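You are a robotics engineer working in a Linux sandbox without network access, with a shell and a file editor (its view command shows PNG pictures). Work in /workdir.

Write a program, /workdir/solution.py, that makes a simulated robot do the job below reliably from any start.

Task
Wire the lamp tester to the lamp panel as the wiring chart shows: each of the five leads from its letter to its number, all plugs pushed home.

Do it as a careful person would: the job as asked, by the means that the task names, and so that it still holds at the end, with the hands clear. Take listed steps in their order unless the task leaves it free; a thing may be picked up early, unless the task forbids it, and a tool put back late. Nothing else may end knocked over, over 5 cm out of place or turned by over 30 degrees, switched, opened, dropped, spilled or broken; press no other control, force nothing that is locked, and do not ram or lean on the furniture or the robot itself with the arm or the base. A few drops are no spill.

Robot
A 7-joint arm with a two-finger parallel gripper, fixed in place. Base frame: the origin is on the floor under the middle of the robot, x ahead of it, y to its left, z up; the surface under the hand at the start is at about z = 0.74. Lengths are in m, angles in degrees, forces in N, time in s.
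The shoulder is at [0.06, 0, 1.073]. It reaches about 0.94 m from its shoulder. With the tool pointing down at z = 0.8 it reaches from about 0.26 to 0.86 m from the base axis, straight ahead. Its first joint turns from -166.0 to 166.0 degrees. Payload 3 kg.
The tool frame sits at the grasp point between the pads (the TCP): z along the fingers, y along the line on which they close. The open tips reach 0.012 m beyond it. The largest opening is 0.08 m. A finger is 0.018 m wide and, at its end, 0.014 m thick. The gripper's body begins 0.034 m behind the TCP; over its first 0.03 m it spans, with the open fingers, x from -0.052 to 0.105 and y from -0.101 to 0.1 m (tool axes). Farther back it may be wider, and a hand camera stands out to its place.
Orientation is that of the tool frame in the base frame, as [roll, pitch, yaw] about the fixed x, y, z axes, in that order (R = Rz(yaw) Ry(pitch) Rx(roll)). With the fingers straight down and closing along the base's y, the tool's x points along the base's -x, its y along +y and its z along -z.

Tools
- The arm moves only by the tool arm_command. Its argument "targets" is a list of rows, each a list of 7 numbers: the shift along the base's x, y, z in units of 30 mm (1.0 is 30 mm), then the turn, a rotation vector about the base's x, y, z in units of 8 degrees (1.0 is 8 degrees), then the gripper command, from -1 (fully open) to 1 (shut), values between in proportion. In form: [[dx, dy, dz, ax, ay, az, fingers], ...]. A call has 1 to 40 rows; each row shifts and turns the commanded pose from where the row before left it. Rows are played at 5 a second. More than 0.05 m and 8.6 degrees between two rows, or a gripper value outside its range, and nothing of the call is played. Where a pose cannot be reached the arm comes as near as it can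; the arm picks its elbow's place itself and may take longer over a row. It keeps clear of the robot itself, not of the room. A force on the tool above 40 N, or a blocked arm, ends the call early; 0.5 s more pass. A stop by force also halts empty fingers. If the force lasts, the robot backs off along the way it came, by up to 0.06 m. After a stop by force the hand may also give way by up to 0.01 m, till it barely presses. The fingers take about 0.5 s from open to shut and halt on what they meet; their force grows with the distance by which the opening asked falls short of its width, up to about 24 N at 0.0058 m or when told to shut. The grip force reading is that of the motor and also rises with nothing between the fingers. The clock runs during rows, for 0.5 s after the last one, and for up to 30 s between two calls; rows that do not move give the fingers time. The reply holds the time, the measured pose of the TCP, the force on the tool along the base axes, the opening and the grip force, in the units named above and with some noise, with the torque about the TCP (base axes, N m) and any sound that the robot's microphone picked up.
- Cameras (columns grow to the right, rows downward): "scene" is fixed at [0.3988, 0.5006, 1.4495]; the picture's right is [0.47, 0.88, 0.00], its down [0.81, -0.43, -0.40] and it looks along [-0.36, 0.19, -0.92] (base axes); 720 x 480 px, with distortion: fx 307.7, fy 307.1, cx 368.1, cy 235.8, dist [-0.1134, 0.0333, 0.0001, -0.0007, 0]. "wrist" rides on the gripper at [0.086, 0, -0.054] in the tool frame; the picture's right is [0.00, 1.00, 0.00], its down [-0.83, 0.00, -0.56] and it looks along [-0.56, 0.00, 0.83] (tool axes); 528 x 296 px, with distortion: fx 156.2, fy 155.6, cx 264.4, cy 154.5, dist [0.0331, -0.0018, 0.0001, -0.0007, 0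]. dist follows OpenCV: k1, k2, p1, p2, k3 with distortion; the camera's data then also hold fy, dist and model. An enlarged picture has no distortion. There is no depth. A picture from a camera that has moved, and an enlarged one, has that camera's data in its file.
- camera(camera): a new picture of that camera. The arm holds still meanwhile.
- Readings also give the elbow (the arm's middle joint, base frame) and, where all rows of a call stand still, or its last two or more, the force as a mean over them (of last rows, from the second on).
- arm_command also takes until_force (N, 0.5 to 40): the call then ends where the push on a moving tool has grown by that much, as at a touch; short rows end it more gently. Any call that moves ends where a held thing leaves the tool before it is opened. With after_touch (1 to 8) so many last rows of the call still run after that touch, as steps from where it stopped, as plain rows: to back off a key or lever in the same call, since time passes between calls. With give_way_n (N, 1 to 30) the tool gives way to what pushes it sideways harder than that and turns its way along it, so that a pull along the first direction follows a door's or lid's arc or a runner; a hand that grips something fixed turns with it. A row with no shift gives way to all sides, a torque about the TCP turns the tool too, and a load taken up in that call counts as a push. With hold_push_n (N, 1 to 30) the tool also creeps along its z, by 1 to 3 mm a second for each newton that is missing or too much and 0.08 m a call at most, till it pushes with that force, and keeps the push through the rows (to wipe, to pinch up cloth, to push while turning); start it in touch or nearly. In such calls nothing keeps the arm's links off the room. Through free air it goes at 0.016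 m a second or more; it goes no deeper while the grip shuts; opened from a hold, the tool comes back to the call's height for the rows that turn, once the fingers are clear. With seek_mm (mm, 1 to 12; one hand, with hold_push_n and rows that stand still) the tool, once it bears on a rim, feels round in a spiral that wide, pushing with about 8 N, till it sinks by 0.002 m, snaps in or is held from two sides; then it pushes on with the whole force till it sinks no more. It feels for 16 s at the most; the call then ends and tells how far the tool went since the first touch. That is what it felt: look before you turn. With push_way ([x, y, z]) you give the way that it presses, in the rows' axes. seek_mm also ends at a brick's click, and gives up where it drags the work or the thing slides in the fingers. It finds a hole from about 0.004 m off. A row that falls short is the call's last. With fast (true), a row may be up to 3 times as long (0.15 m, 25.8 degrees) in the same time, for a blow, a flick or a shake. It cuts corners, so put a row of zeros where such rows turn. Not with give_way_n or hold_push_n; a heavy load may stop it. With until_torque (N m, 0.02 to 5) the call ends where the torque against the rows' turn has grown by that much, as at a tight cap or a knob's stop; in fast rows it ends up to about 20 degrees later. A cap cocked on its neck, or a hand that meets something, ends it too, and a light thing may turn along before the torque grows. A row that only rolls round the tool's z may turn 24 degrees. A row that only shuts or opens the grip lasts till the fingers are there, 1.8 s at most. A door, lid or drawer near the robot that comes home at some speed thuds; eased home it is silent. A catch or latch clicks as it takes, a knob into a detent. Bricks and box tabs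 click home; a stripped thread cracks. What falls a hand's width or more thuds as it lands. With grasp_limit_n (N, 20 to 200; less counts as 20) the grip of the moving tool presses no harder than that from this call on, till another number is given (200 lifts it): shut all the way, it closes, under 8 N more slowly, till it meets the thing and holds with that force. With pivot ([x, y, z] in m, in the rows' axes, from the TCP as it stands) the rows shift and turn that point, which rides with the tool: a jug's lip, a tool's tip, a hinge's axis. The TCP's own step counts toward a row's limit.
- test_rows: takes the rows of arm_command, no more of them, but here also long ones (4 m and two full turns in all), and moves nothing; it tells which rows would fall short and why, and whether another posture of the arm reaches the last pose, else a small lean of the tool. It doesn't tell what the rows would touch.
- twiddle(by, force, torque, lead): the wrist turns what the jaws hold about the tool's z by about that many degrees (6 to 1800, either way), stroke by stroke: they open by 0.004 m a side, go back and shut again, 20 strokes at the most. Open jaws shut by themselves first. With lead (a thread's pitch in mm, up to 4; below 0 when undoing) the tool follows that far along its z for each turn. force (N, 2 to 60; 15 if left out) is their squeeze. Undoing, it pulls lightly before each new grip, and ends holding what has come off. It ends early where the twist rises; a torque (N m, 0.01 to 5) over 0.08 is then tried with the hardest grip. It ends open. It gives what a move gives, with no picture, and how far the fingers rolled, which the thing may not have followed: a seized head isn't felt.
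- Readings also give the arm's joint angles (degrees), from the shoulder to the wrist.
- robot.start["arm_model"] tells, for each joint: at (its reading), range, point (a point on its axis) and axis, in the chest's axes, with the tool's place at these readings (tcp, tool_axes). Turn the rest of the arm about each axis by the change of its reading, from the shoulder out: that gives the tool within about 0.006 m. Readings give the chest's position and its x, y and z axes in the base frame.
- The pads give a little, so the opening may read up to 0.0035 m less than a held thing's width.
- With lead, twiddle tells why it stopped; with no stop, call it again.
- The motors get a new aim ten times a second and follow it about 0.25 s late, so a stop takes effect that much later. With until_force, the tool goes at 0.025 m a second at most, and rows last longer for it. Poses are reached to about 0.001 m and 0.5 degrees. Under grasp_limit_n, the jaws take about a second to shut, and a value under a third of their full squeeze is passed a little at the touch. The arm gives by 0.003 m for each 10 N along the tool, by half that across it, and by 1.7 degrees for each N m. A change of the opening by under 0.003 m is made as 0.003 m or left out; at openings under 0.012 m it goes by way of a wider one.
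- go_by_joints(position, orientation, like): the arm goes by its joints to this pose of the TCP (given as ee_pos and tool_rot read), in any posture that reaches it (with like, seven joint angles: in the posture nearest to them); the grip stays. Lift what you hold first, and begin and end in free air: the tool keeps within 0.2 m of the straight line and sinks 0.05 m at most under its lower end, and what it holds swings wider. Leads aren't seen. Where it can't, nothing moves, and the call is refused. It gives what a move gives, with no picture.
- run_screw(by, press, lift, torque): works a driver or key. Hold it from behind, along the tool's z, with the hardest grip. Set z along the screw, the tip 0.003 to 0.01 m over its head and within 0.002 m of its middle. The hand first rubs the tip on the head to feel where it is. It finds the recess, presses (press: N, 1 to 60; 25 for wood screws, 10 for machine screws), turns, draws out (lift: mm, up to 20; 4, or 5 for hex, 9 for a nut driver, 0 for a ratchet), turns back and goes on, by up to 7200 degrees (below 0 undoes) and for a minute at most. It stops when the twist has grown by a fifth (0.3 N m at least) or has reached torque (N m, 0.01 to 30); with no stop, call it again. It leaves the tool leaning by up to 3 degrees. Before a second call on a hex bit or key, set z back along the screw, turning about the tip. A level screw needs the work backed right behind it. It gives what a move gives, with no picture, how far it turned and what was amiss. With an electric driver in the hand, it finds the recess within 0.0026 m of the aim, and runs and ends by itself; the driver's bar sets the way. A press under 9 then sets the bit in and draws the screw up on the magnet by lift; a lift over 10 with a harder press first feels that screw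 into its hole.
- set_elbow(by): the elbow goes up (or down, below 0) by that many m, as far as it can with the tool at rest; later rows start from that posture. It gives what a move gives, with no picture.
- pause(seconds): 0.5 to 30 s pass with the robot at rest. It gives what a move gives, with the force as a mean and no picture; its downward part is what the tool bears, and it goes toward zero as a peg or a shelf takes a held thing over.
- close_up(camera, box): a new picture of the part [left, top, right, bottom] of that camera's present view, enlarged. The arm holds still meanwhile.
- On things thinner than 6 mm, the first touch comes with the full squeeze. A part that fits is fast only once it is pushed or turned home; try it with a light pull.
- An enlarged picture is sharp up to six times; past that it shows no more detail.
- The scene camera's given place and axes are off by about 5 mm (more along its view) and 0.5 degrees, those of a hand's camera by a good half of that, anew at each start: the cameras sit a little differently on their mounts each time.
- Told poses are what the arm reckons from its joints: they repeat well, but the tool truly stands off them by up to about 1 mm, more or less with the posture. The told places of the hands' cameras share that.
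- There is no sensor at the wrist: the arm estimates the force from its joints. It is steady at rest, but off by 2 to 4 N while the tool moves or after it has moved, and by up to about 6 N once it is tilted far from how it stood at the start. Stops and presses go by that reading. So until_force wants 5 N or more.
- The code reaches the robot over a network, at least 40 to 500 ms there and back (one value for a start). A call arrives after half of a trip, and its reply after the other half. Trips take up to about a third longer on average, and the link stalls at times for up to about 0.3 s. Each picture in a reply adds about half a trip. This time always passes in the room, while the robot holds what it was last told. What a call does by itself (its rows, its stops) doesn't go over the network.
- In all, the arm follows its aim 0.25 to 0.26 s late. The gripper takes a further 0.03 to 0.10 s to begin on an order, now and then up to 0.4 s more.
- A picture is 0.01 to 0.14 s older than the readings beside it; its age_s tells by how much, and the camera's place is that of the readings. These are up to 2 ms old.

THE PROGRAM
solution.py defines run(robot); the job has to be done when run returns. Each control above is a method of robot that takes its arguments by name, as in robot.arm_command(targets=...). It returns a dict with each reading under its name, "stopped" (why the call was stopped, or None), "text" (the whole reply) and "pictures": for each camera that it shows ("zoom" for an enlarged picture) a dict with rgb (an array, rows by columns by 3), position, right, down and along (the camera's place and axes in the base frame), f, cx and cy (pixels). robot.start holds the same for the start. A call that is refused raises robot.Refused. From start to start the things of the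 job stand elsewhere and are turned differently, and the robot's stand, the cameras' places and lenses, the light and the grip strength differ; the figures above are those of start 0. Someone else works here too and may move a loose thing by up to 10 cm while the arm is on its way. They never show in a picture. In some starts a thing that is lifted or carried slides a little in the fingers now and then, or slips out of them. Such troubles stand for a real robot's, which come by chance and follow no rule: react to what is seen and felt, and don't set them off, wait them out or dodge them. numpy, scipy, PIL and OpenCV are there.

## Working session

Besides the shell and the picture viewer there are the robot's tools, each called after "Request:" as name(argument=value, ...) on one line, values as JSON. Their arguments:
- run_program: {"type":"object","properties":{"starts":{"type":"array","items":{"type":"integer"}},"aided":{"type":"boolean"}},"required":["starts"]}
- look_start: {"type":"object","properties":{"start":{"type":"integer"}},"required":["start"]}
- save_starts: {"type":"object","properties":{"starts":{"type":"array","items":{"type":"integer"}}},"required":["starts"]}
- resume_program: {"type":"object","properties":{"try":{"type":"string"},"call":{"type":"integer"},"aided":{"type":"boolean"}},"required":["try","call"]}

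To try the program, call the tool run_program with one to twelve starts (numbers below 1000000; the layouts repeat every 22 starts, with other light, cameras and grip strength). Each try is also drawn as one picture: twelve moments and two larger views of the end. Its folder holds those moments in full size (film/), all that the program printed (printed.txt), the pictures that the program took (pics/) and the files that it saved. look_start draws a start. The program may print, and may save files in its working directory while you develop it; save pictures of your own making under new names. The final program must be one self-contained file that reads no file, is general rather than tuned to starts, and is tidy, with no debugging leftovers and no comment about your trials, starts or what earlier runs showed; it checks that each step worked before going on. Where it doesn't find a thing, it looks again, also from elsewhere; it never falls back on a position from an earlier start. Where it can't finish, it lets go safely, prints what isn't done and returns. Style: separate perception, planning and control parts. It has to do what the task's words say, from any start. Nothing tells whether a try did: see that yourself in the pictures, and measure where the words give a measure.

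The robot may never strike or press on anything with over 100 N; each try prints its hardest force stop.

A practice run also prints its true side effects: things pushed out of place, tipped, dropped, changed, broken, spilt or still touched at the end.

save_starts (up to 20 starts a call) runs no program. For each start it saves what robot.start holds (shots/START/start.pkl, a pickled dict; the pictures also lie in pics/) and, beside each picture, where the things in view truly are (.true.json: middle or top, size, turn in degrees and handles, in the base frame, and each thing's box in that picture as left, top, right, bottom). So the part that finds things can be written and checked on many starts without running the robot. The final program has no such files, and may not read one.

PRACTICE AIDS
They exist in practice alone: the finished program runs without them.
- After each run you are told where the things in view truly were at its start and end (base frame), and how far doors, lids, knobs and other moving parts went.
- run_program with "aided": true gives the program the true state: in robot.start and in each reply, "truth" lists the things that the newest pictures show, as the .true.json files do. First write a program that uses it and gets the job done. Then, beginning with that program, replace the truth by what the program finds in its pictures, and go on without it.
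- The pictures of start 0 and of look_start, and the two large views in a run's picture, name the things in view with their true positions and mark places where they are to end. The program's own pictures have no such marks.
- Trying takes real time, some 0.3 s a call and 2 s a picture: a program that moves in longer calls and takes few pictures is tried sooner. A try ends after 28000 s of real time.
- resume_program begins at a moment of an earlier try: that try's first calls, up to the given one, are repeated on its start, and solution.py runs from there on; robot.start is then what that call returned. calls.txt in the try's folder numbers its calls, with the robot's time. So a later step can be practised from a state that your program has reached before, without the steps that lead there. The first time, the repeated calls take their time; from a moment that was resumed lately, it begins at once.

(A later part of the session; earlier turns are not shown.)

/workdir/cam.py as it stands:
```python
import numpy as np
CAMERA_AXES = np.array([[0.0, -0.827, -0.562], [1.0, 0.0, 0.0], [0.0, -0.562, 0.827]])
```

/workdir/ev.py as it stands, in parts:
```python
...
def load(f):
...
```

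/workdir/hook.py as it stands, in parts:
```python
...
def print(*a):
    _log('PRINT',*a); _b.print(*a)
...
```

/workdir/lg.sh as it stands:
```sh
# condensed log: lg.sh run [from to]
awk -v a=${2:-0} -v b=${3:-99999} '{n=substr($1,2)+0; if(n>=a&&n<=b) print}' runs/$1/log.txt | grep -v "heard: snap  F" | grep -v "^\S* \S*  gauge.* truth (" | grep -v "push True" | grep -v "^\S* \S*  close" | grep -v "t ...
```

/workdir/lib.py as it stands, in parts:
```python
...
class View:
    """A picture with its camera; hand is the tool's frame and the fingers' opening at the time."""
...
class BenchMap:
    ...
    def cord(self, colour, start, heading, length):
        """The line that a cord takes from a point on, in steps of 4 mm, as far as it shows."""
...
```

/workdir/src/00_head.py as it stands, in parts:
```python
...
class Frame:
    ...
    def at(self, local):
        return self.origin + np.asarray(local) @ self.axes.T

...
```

View /workdir/v/a.png

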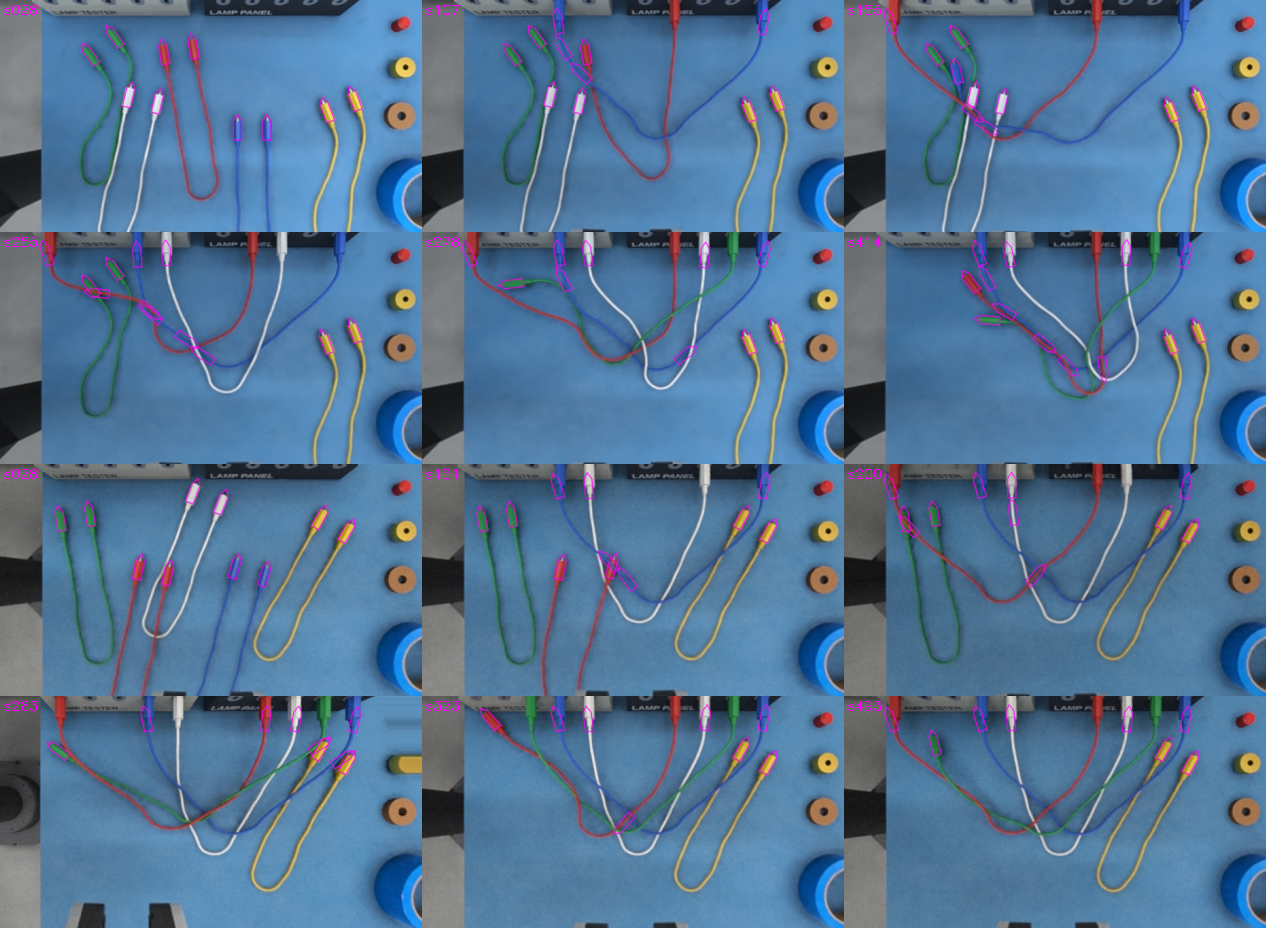

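View /workdir/v/b.png

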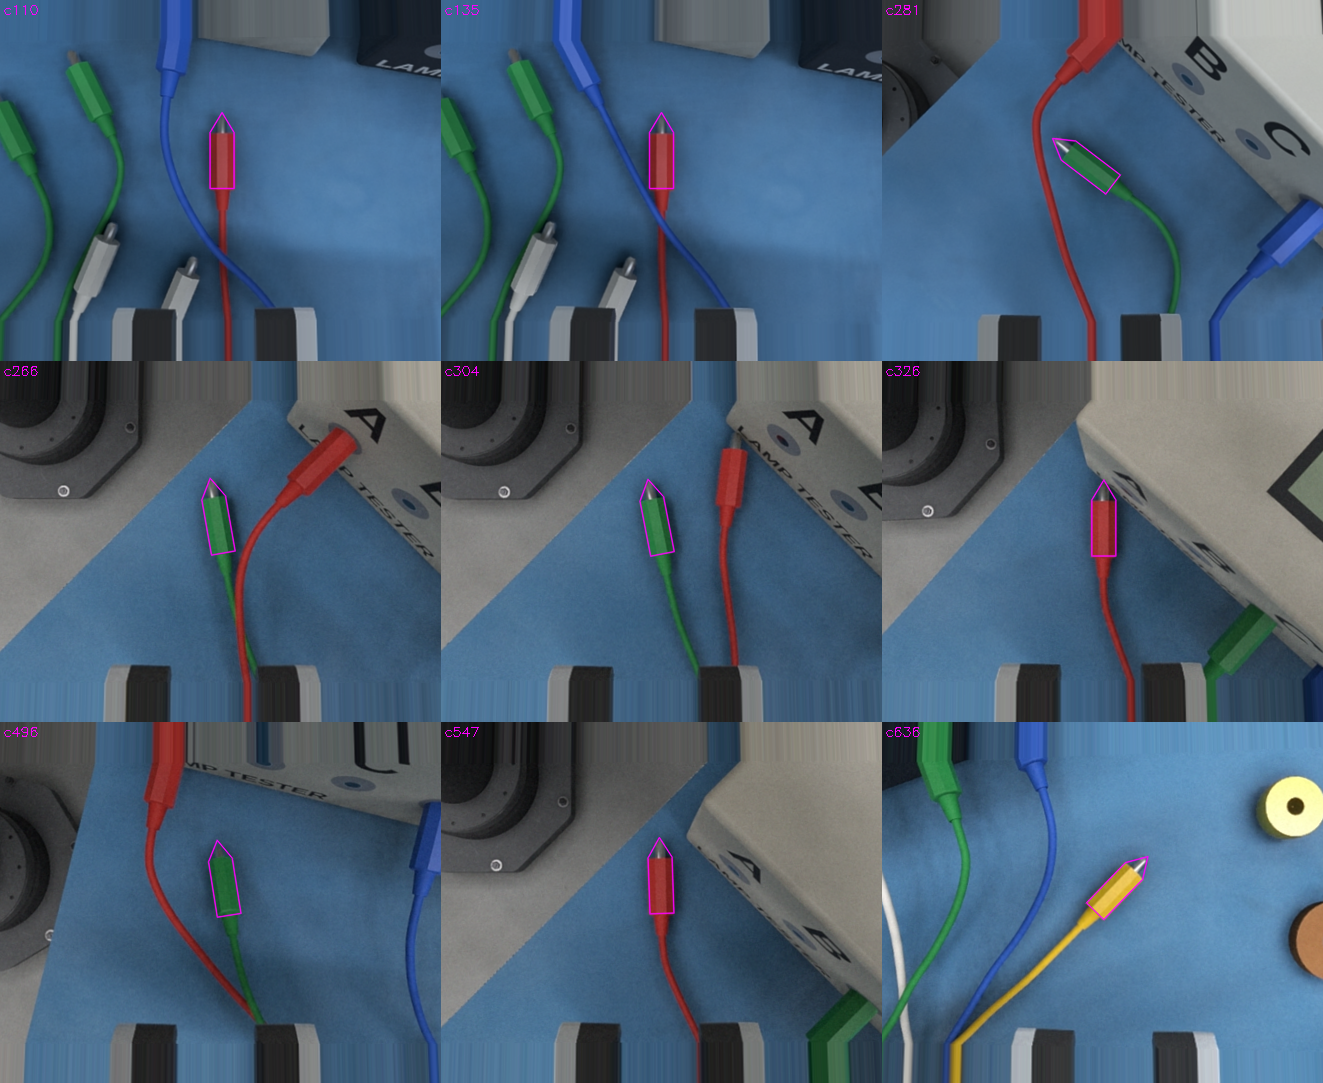

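```bash
cd /workdir && sed -n '/^\[234/,/^\[263/p' runs/015_start1/log.txt | cut -c1-200 | grep -v SURVEY; sed -n 236,240p runs/015_start1/calls.txt | cut -c1-300; echo; sh lg.sh 015_start7 0 99999 130 | grep -v SURVEY; grep -B6 "not a blue" runs/015_start7/log.txt | cut -c1-200; sh lg.sh 015_start0 0 99999 130 | grep -v SURVEY | grep -v took;  sh lg.sh 015_start2 0 99999 130 | grep -v SURVEY | grep -v took
```

```text
[234 418s]  grasp CORD cost 0.68 skew -7 tilt 25 off -131.7 tips 0.6 slide 0 draw 0.008
[239 428s] PRINT Trying again: the yellow lead is not held properly.
[245 436s] JOB yellow(292,61)h-29s0.91 socket 2 of the tester
[248 444s]  close yellow(291,63)h-28s0.92 (array([ 0.3, -0.2, -0.6]), 0, 90)
[249 444s]  grasp CORD cost 0.77 skew -3 tilt 25 off -139.8 tips 0.6 slide 0 draw 0.008
[257 458s] PRINT Trying again: the yellow lead is not held properly.
236 423.3 s arm_command
237 424.5 s arm_command
238 426.6 s arm_command
239 427.9 s arm_command
240 429.1 s arm_command

27 chart {'red': (0, 1), 'yellow': (1, 0), 'green': (2, 3), 'blue': (3, 4), 'white': (4, 2)}
27 boxes [(([194.2, 485.8, 779.5]), (135.22)), (([353.7, 646.4, 779.8]), (135.2))] [ 3.1  0.   3.9  3.7  0.9 -0.1]
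31 JOB red(-7,59)h20s0.88 1 tester
35  grasp body cost 0.00 skew 0 tilt 29 off -6.0 tips 1.2 slide 0 draw 0.008
54 JOB red(36,44)h18s0.92 2 panel
58  grasp body cost 0.00 skew 0 tilt 29 off -6.0 tips 1.2 slide 0 draw 0.008
79 JOB blue(196,154)h-10s0.91 5 panel
83  grasp body cost 0.00 skew 0 tilt 29 off -6.0 tips 1.2 slide 0 draw 0.008
104 JOB blue(152,146)h6s0.91 4 tester
108  grasp body cost 0.00 skew 0 tilt 29 off -6.0 tips 1.2 slide 0 draw 0.036
131 JOB white(20,152)h-2s0.85 3 panel
135  grasp body cost 0.31 skew 0 tilt 29 off -6.0 tips 1.2 slide 17 draw 0.008
158 JOB white(-25,149)h8s0.90 5 tester
162  grasp body cost 0.00 skew 0 tilt 29 off -6.0 tips 1.2 slide 0 draw 0.008
183 JOB green(-52,78)h1s0.70 4 panel
187  grasp CORD cost 0.46 skew -177 tilt 0 off -51.8 tips 0.6 slide 0 draw 0.008
193  took w 0.0024 off [ 0.3 -0.   0.5] F [1.3 0.6 0.4]
193  MOVE to (-57,140) turn -6
200 JOB green(-52,138)h10s0.88 4 panel
204  grasp body cost 0.00 skew 0 tilt 29 off -6.0 tips 1.2 slide 0 draw 0.008
225 JOB green(-96,77)h60s0.93 3 tester
229  grasp body cost 0.30 skew -12 tilt 38 off -6.0 tips 1.2 slide 10 draw 0.008
255 JOB yellow(304,78)h33s0.75 2 tester
259  grasp CORD cost 0.56 skew -41 tilt 0 off -69.8 tips 0.6 slide 0 draw 0.008
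265  took w 0.0024 off [ 0.1 -0.4  0.7] F [-0.3  0.3  0.2]
265  MOVE to (313,130) turn 16
272 JOB yellow(301,131)h29s0.93 2 tester
276  grasp body cost 0.04 skew 0 tilt 22 off -6.0 tips 1.2 slide 0 draw 0.036
299 JOB yellow(333,55)h-43s0.93 1 panel
303  grasp body cost 0.20 skew 24 tilt 29 off -3.5 tips 1.2 slide 0 draw 0.008
310    cmd {'until_force': 8.0} stop: row 6: the force on the tool changed by as much as was aske heard: pop  F [0.7, -2.0, 6.3] w
311  took w 0.0108 off [0.3 0.1 4.7] F [ 2.  -0.4  5.9]
356 INSPECT False
359 JOB blue(321,12)h-20s0.77 5 panel
363  grasp body cost 0.11 skew 0 tilt 38 off -11.0 tips 1.2 slide 0 draw 0.036
372 PRINT Trying again: what the fingers hold is not a blue plug.
380 JOB blue(315,55)h0s0.79 5 panel
384  grasp body cost 0.01 skew 0 tilt 29 off -6.0 tips 1.2 slide 0 draw 0.008
434 INSPECT True
434 PRINT All five leads are plugged in as the chart shows.
434 END real 957
[359 556s] SURVEY r(-107,17)h23s0.50 r(195,15)h-2s0.48 y(91,169)h-126s0.60 y(-65,17)h20s0.48 y(26,124)h-132s0.47 y(-0,96)h-130s0.44 b(321,12)h-20s0.77 b(22,16)h18s0.52 b(58,71)h-129s0.45 b(142,115)h-1
[359 556s] JOB blue(321,12)h-20s0.77 socket 5 of the panel
[362 563s]  close blue(307,18)h5s0.88 (array([-4.4, -2.4, 18.4]), -26, 127)
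[363 563s]  grasp body cost 0.11 skew 0 tilt 38 off -11.0 tips 1.2 slide 0 draw 0.036
[369 574s]  took w 0.0114 off [-0.5 -0.3  0.9] F [0.2 0.7 0.2]
[372 578s]  gauge [-8.6  1.  -2.4 16.6 -0.1] 0.3 blue truth (array([-3.9,  0.3, 18.4]), -23, 127)
[372 578s] PRINT Trying again: what the fingers hold is not a blue plug.
24 chart {'red': (0, 1), 'yellow': (1, 0), 'green': (2, 3), 'blue': (3, 4), 'white': (4, 2)}
24 boxes [(([160.7, 520.6, 779.3]), (135.11)), (([320.7, 680.4, 779.3]), (135.11))] [ 3.6  0.3  2.2 -3.5  1.2 -2.2]
28 JOB green(-58,60)h-7s0.87 4 panel
32  grasp body cost 0.00 skew 0 tilt 29 off -6.0 tips 1.2 slide 0 draw 0.008
55 JOB green(-101,59)h44s0.92 3 tester
59  grasp body cost 0.08 skew -12 tilt 29 off -6.0 tips 1.2 slide 0 draw 0.008
82 JOB red(94,47)h-18s0.94 2 panel
86  grasp body cost 0.00 skew 0 tilt 29 off -6.0 tips 1.2 slide 0 draw 0.008
108 JOB red(53,33)h-21s0.91 1 tester
112  grasp body cost 0.06 skew 0 tilt 38 off -6.0 tips 1.2 slide 0 draw 0.008
136 JOB yellow(284,95)h25s0.92 2 tester
140  grasp body cost 0.00 skew 0 tilt 29 off -6.0 tips 1.2 slide 0 draw 0.008
163 JOB yellow(318,72)h-51s0.94 1 panel
167  grasp body cost 0.17 skew 24 tilt 29 off -6.0 tips 1.2 slide 0 draw 0.008
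192 JOB blue(215,64)h5s0.74 5 panel
196  grasp body cost 0.27 skew 0 tilt 29 off -6.0 tips 1.2 slide 24 draw 0.008
218 JOB blue(173,69)h6s0.77 4 tester
222  grasp CORD cost 0.49 skew 5 tilt 0 off -67.9 tips 0.6 slide 0 draw 0.008
227  MOVE to (183,160) turn -5
234 JOB blue(176,161)h5s0.92 4 tester
238  grasp body cost 0.00 skew 0 tilt 29 off -6.0 tips 1.2 slide 0 draw 0.036
261 JOB white(45,121)h-15s0.91 3 panel
265  grasp body cost 0.37 skew 0 tilt 29 off -6.0 tips 4.4 slide 0 draw 0.036
289 JOB white(-18,111)h-15s0.79 5 tester
293  grasp CORD cost 0.42 skew 10 tilt 0 off -36.0 tips 0.6 slide 0 draw 0.008
301  MOVE to (-17,170) turn 6
308 JOB white(-20,172)h-4s0.91 5 tester
312  grasp body cost 0.00 skew 0 tilt 29 off -6.0 tips 1.2 slide 0 draw 0.008
363 INSPECT True
363 PRINT All five leads are plugged in as the chart shows.
363 END real 820
24 chart {'red': (0, 1), 'yellow': (1, 0), 'green': (2, 3), 'blue': (3, 4), 'white': (4, 2)}
24 boxes [(([159.8, 521.6, 779.7]), (135.26)), (([319.4, 681.5, 779.9]), (135.26))] [ 1.2 -0.7  3.8 -0.1 -0.7  1.7]
28 JOB red(119,75)h-9s0.95 2 panel
32  grasp body cost 0.00 skew 0 tilt 29 off -6.0 tips 1.2 slide 0 draw 0.008
56 JOB red(74,68)h-13s0.93 1 tester
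60  grasp body cost 0.00 skew 0 tilt 29 off -6.0 tips 1.2 slide 0 draw 0.008
80 JOB white(25,44)h20s0.91 3 panel
84  grasp body cost 0.00 skew 0 tilt 29 off -6.0 tips 1.2 slide 0 draw 0.008
106 JOB white(-19,56)h16s0.89 5 tester
110  grasp body cost 0.00 skew 0 tilt 29 off -6.0 tips 1.2 slide 0 draw 0.008
132 JOB yellow(311,58)h22s0.89 2 tester
136  grasp body cost 0.08 skew -12 tilt 29 off -6.0 tips 1.2 slide 0 draw 0.008
155 JOB yellow(317,55)h-50s0.95 1 panel
159  grasp body cost 0.22 skew 24 tilt 29 off -8.5 tips 1.2 slide 0 draw 0.008
182 JOB green(-46,149)h-20s0.88 4 panel
186  grasp body cost 0.00 skew 0 tilt 29 off -6.0 tips 1.2 slide 0 draw 0.008
210 JOB green(-80,131)h71s0.89 3 tester
214  grasp body cost 0.00 skew 0 tilt 29 off -6.0 tips 1.2 slide 0 draw 0.008
235 JOB blue(242,40)h7s0.75 5 panel
239  grasp CORD cost 0.52 skew -1 tilt 0 off -83.9 tips 0.6 slide 0 draw 0.008
245  MOVE to (253,140) turn -4
252 JOB blue(256,139)h14s0.87 5 panel
256  grasp body cost 0.00 skew 0 tilt 29 off -6.0 tips 1.2 slide 0 draw 0.008
280 JOB blue(199,50)h4s0.78 4 tester
284  grasp CORD cost 0.58 skew 20 tilt 0 off -114.9 tips 0.6 slide 0 draw 0.008
292  MOVE to (263,130) turn 10
299 JOB blue(255,133)h32s0.87 4 tester
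303  grasp body cost 0.05 skew 0 tilt 29 off -6.0 tips 1.2 slide 0 draw 0.008
349 INSPECT True
349 PRINT All five leads are plugged in as the chart shows.
349 END real 747
```

```bash
cd /workdir && cat t15.py ed.py; cat src/10_view.py
```

```text
"""Replays the planner's choices on recorded survey + close pairs."""
from ev import *
import solution as S
f=sys.argv[1]; want=[int(x) for x in sys.argv[2:]]
M=list(load('runs/'+f))
for (n,room,mk,_,cell),(n2,_,mk2,_,cell2) in zip(M,M[1:]):
    if cell==.001 and cell2<.001 and (not want or n in want):
        t=time.time(); b=mk(); P=Planner(room); j=P.next_job(b); t1=time.time()-t; near=mk2(); S._S['room']=room
        L=P.loose_plugs(b); q=min((p for l in L.values() for p in l),key=lambda p:np.linalg.norm(p.centre-near.sheet.middle))
        j2=P.next_end(b,[q]+[p for p in L[q.colour] if p is not q])[1]; j2=replace(j2,plug=q)
        pl=min(near.plugs(q.colour),key=lambda p:np.linalg.norm(p.centre-q.centre))
        t=time.time(); W=P.ways(j2,b,near,pl); g,ps=W[0] if W else (None,None)
        print(n,'job',S._pl(j.plug),'|',S._pl(pl),g and S._gr(g),g and 'slide %.0f draw %.0f'%(np.linalg.norm(g.entry.position-g.pose.position)*1000,g.draw*1000),ps and S._sd(ps.frame.at(g.held.origin)),f'{t1:.1f}+{time.time()-t:.1f}s')
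def sub(path,old,new):
    path='/workdir/'+path
    s=open(path).read(); assert s.count(old)==1,(path,s.count(old),old); open(path,'w').write(s.replace(old,new))
def between(path,a,b,new):
    path='/workdir/'+path
    s=open(path).read(); i=s.index(a); j=s.index(b,i) if b else len(s); open(path,'w').write(s[:i]+new+s[j:])

# ======================================================================================
# Perception
# ======================================================================================

def camera_frame(picture, mount=None):
    """The camera's place and axes; mount is its shift and turn from what the picture tells."""
    told = Frame(np.asarray(picture["position"], float),
                 np.column_stack([picture["right"], picture["down"], picture["along"]]))
    return told if mount is None else told.carrying(Frame(mount[:3], Rotation.from_rotvec(mount[3:]).as_matrix()))


class View:
    """A picture with its camera; hand is the tool's frame and the fingers' opening at the time."""

    def __init__(self, picture, mount=None, hand=None):
        self.picture, self.hand = picture, hand
        self.rgb = np.asarray(picture["rgb"], np.float32)
        self.focal = np.array([picture["f"], picture.get("fy", picture["f"])], float)
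        self.middle = np.array([picture["cx"], picture["cy"]], float)
        self.dist = np.asarray(picture.get("dist", np.zeros(5)), float)
        self.camera = camera_frame(picture, mount)
        self.position = self.camera.origin

    def pixels(self, points):
        local = self.camera.local(points)
        flat = local[..., :2] / np.maximum(local[..., 2:], 1e-4)
        square = (flat ** 2).sum(-1, keepdims=True)
        bent = flat * (1.0 + self.dist[0] * square + self.dist[1] * square ** 2)
        return np.where(square < 5.0, bent * self.focal + self.middle, -1e3)

    def sample(self, points):
        """The colours at a two-dimensional array of points, and which of them are in view."""
        pixels = self.pixels(points).astype(np.float32)
        size = np.array(self.rgb.shape[1::-1]) - 1
        seen = ((pixels >= 0) & (pixels <= size)).all(-1)
        colours = cv2.remap(self.rgb, pixels, None, cv2.INTER_LINEAR,
                            borderMode=cv2.BORDER_REPLICATE)
        return colours, seen

    def behind_hand(self, points):
        """Which of a two-dimensional array of points the fingers hide."""
        tool, opening = self.hand
        mask = np.zeros(self.rgb.shape[:2], np.uint8)
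        for low, high in finger_blocks(opening):
            outline = self.pixels(tool.at(block_corners(low - 0.002, high + 0.002)))
            cv2.fillConvexPoly(mask, cv2.convexHull(outline.astype(np.int32)), 1)
        return cv2.remap(mask, self.pixels(points).astype(np.float32), None, cv2.INTER_NEAREST) > 0


class Sheet:
    """A grid of cells on a plane, laid out like a picture round a middle point."""

    def __init__(self, middle, right, up, width, height, cell):
        self.middle, self.right, self.up, self.cell = np.asarray(middle), right, up, cell
        self.half = np.round([width / cell / 2, height / cell / 2]).astype(int)
        self.shape = (2 * self.half[1] + 1, 2 * self.half[0] + 1)

    @classmethod
    def flat(cls, middle, heading, width, height, cell):
        return cls(middle, level(heading - 90.0), level(heading), width, height, cell)

    def points(self, cells=None):
        if cells is None:
            cells = np.stack(np.meshgrid(np.arange(self.shape[1]), np.arange(self.shape[0])), -1)
        offset = (np.asarray(cells, float) - self.half) * self.cell
        return self.middle + offset[..., :1] * self.right - offset[..., 1:] * self.up

    def cells(self, points):
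        offset = np.asarray(points) - self.middle
        return np.stack([offset @ self.right, -offset @ self.up], -1) / self.cell + self.half


def ramp(value, low, high):
    """Rises from 0 at low to 1 at high."""
    return np.clip((value - low) / (high - low), 0.0, 1.0)


def hue_logs(rgb):
    """Red and blue against green, as logarithms: these change little in a shadow."""
    logs = np.log(rgb + 6.0)
    return logs[..., 0] - logs[..., 1], logs[..., 2] - logs[..., 1]


def turned_pattern(pattern, heading, reach, cell):
    """A filter for a flat sheet, from a pattern over (ahead, aside) turned from the sheet's up."""
    steps = np.arange(-round(reach / cell), round(reach / cell) + 1) * cell
    right, up = np.meshgrid(steps, -steps)
    turn = np.radians(heading)
    ahead = up * np.cos(turn) - right * np.sin(turn)
    aside = right * np.cos(turn) + up * np.sin(turn)
    return pattern(ahead, aside).astype(np.float32)


def contrast(inside, outside):
    """Filter weights that give the mean over one region less the mean over another."""
    return inside / inside.sum() - outside / outside.sum()
```

```bash
cd /workdir && cat ev.py | head -30; cat > t16.py <<'E'
from ev import *
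M={n:(room,mk) for n,room,mk,_,cell in load('runs/'+sys.argv[1]) if cell==.001}
import pickle
D=pickle.load(open('runs/'+sys.argv[1]+'/D.pkl','rb'))
a,b=int(sys.argv[2]),int(sys.argv[3])
def get(n):
    for m,room,mk,_,cell in load('runs/'+sys.argv[1]):
        if m==n:
            B=mk(); eye=[View(x[1],D['mount']).position for x in D['maps'] if x[0]==n][0]; return room,B,eye
(room,A,ea),(room2,B,eb)=get(a),get(b)
def proj(eye,p,z): return eye+(p-eye)*((eye[2]-z)/(eye[2]-p[...,2]))[...,None]
for k in room.filled:
    tr=[]
    for m,e in((A,ea),(B,eb)):
        st=proj(e,k.mouth.at([-.04,0,0]),m.sheet.middle[2]); tr.append(m.cord(k.colour,st,k.heading+180,0.13))
    out=[]
    if len(tr[1])<3: continue
    fine=np.vstack([np.linspace(p,q,8) for p,q in pairwise(tr[1])])
    for p in tr[0][::3]:
        zs=room.bench+np.arange(0,.05,.001)
        P=np.array([proj(ea,p,z) for z in zs]); Q=proj(eb,P,B.sheet.middle[2])
        dd=np.linalg.norm(Q[:,None]-fine,axis=2).min(1); i=dd.argmin()
        out.append(f"{np.linalg.norm((P[i]-k.mouth.origin)[:2])*1000:.0f}:{(zs[i]-room.bench)*1000:.0f}")
    print(k.colour,k.name[7:],' '.join(out))
E
python t16.py 015_start16 317 343; python t16.py 015_start3 296 321
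```

```text
"""Plug detection against truth over recorded maps."""
from lib import *
from cam import *
import pickle,sys,glob,time
CH=dict(red=(0, 1), yellow=(1, 0), green=(2, 3), blue=(3, 4), white=(4, 2))
def load(f):
    D=pickle.load(open(f+'/D.pkl','rb')); boxes=[Box(*b) for b in D['boxes']]
    for n,p,h,sh,filled,hue,truth in D['maps']:
        sockets=[Socket(nm+str(k+1),Frame.level(b.socket(k),b.heading),c) for c,ix in CH.items() for nm,b,k in zip('TP',boxes,ix)]
        for s,x in zip(sockets,filled): s.filled=x
        room=Room(boxes,sockets,np.array([.06,0,1.073]))
        S=Sheet(sh[0],sh[1],sh[2],2*sh[3][0]*sh[4],2*sh[3][1]*sh[4],sh[4])
        def mk(p=p,h=h,S=S,room=room,hue=hue): return BenchMap(View(p,D['mount'],(Frame(h[0],h[1]),h[2])),S,room,hue)
        yield n,room,mk,truth,sh[4]
def one(a):
    f,lim=a; out=[]
    for n,room,mk,truth,cell in load(f):
        if n>lim or not truth: continue
        m=mk()
        for c in COLOURS:
            if all(s.filled for s in room.ends(c)): continue
            T=[t for t in truth if t['name']==c+' plug' and t['centre'][2]<0.765]
            P=m.plugs(c)[:sum(not s.filled for s in room.ends(c))]; used=set()
            for t in T:
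                x=np.array(t['centre']); 
                if not m.read(ndimage.minimum_filter(m.seen,int(.03/cell)),x[None])[0]>.5: continue
                if cell<.001 and np.linalg.norm((x-m.sheet.middle)[:2])>.05: continue
                d=[np.linalg.norm((p.centre-x)[:2]) for p in P]
                if d and min(d)<.007:
                    k=int(np.argmin(d)); used.add(k); out.append(('ok',f,n,cell,c,P[k].score,d[k],abs((t['yaw']-P[k].heading)%180-90),x))
red  40:40 50:40 59:39 67:37 74:34 82:34 90:32 99:32 108:32 117:30 126:31
red  40:40 50:39 60:37 69:34 79:31 89:28 99:25 109:22 120:20
yellow  40:40 50:39 60:38 68:35 76:32 85:29 93:26 103:25 112:29 122:27 133:25
yellow  40:40 50:39 60:37 70:34 81:31 91:28 102:24 113:21 125:18 135:15
green  40:40 51:40 60:38 70:35 80:32 90:29 100:27 110:25 121:19 131:15 141:18
green  40:40 49:39 58:37 68:36 76:33 83:30 92:29 101:26 109:24 119:23 130:22
blue  40:40 50:39 60:36 70:32 80:28 90:23 101:21 112:23 122:29 130:38 137:46
blue  40:40 49:39 57:36 65:34 72:31 80:28 87:25 95:22 103:19 111:17 121:15
white  40:40 50:40 60:39 69:37 78:35 87:33 96:31 105:30 114:27 124:26 133:23
red  40:40 50:40 60:41 68:40 76:39 84:38 92:36 101:36 111:36 120:36 129:36
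red  40:40 50:39 60:37 70:34 80:31 90:26 100:22 110:19 120:15 129:11 137:9
green  40:40 50:39 58:37 65:35 73:35 80:33 89:33 97:32 106:31 116:31 126:30
blue  40:40 49:36 58:31 68:26 78:22 89:20 99:19 109:17 118:16 128:14 139:17
blue  40:40 50:39 59:37 67:35 75:32 83:30 90:27 99:25 107:22 116:20 125:18
white  40:40 50:40 60:38 70:35 79:33 89:30 99:27 109:25 120:21 131:19 142:20
white  40:40 50:39 60:37 70:34 79:31 89:28 99:25 110:21 121:19 132:16 143:14
```

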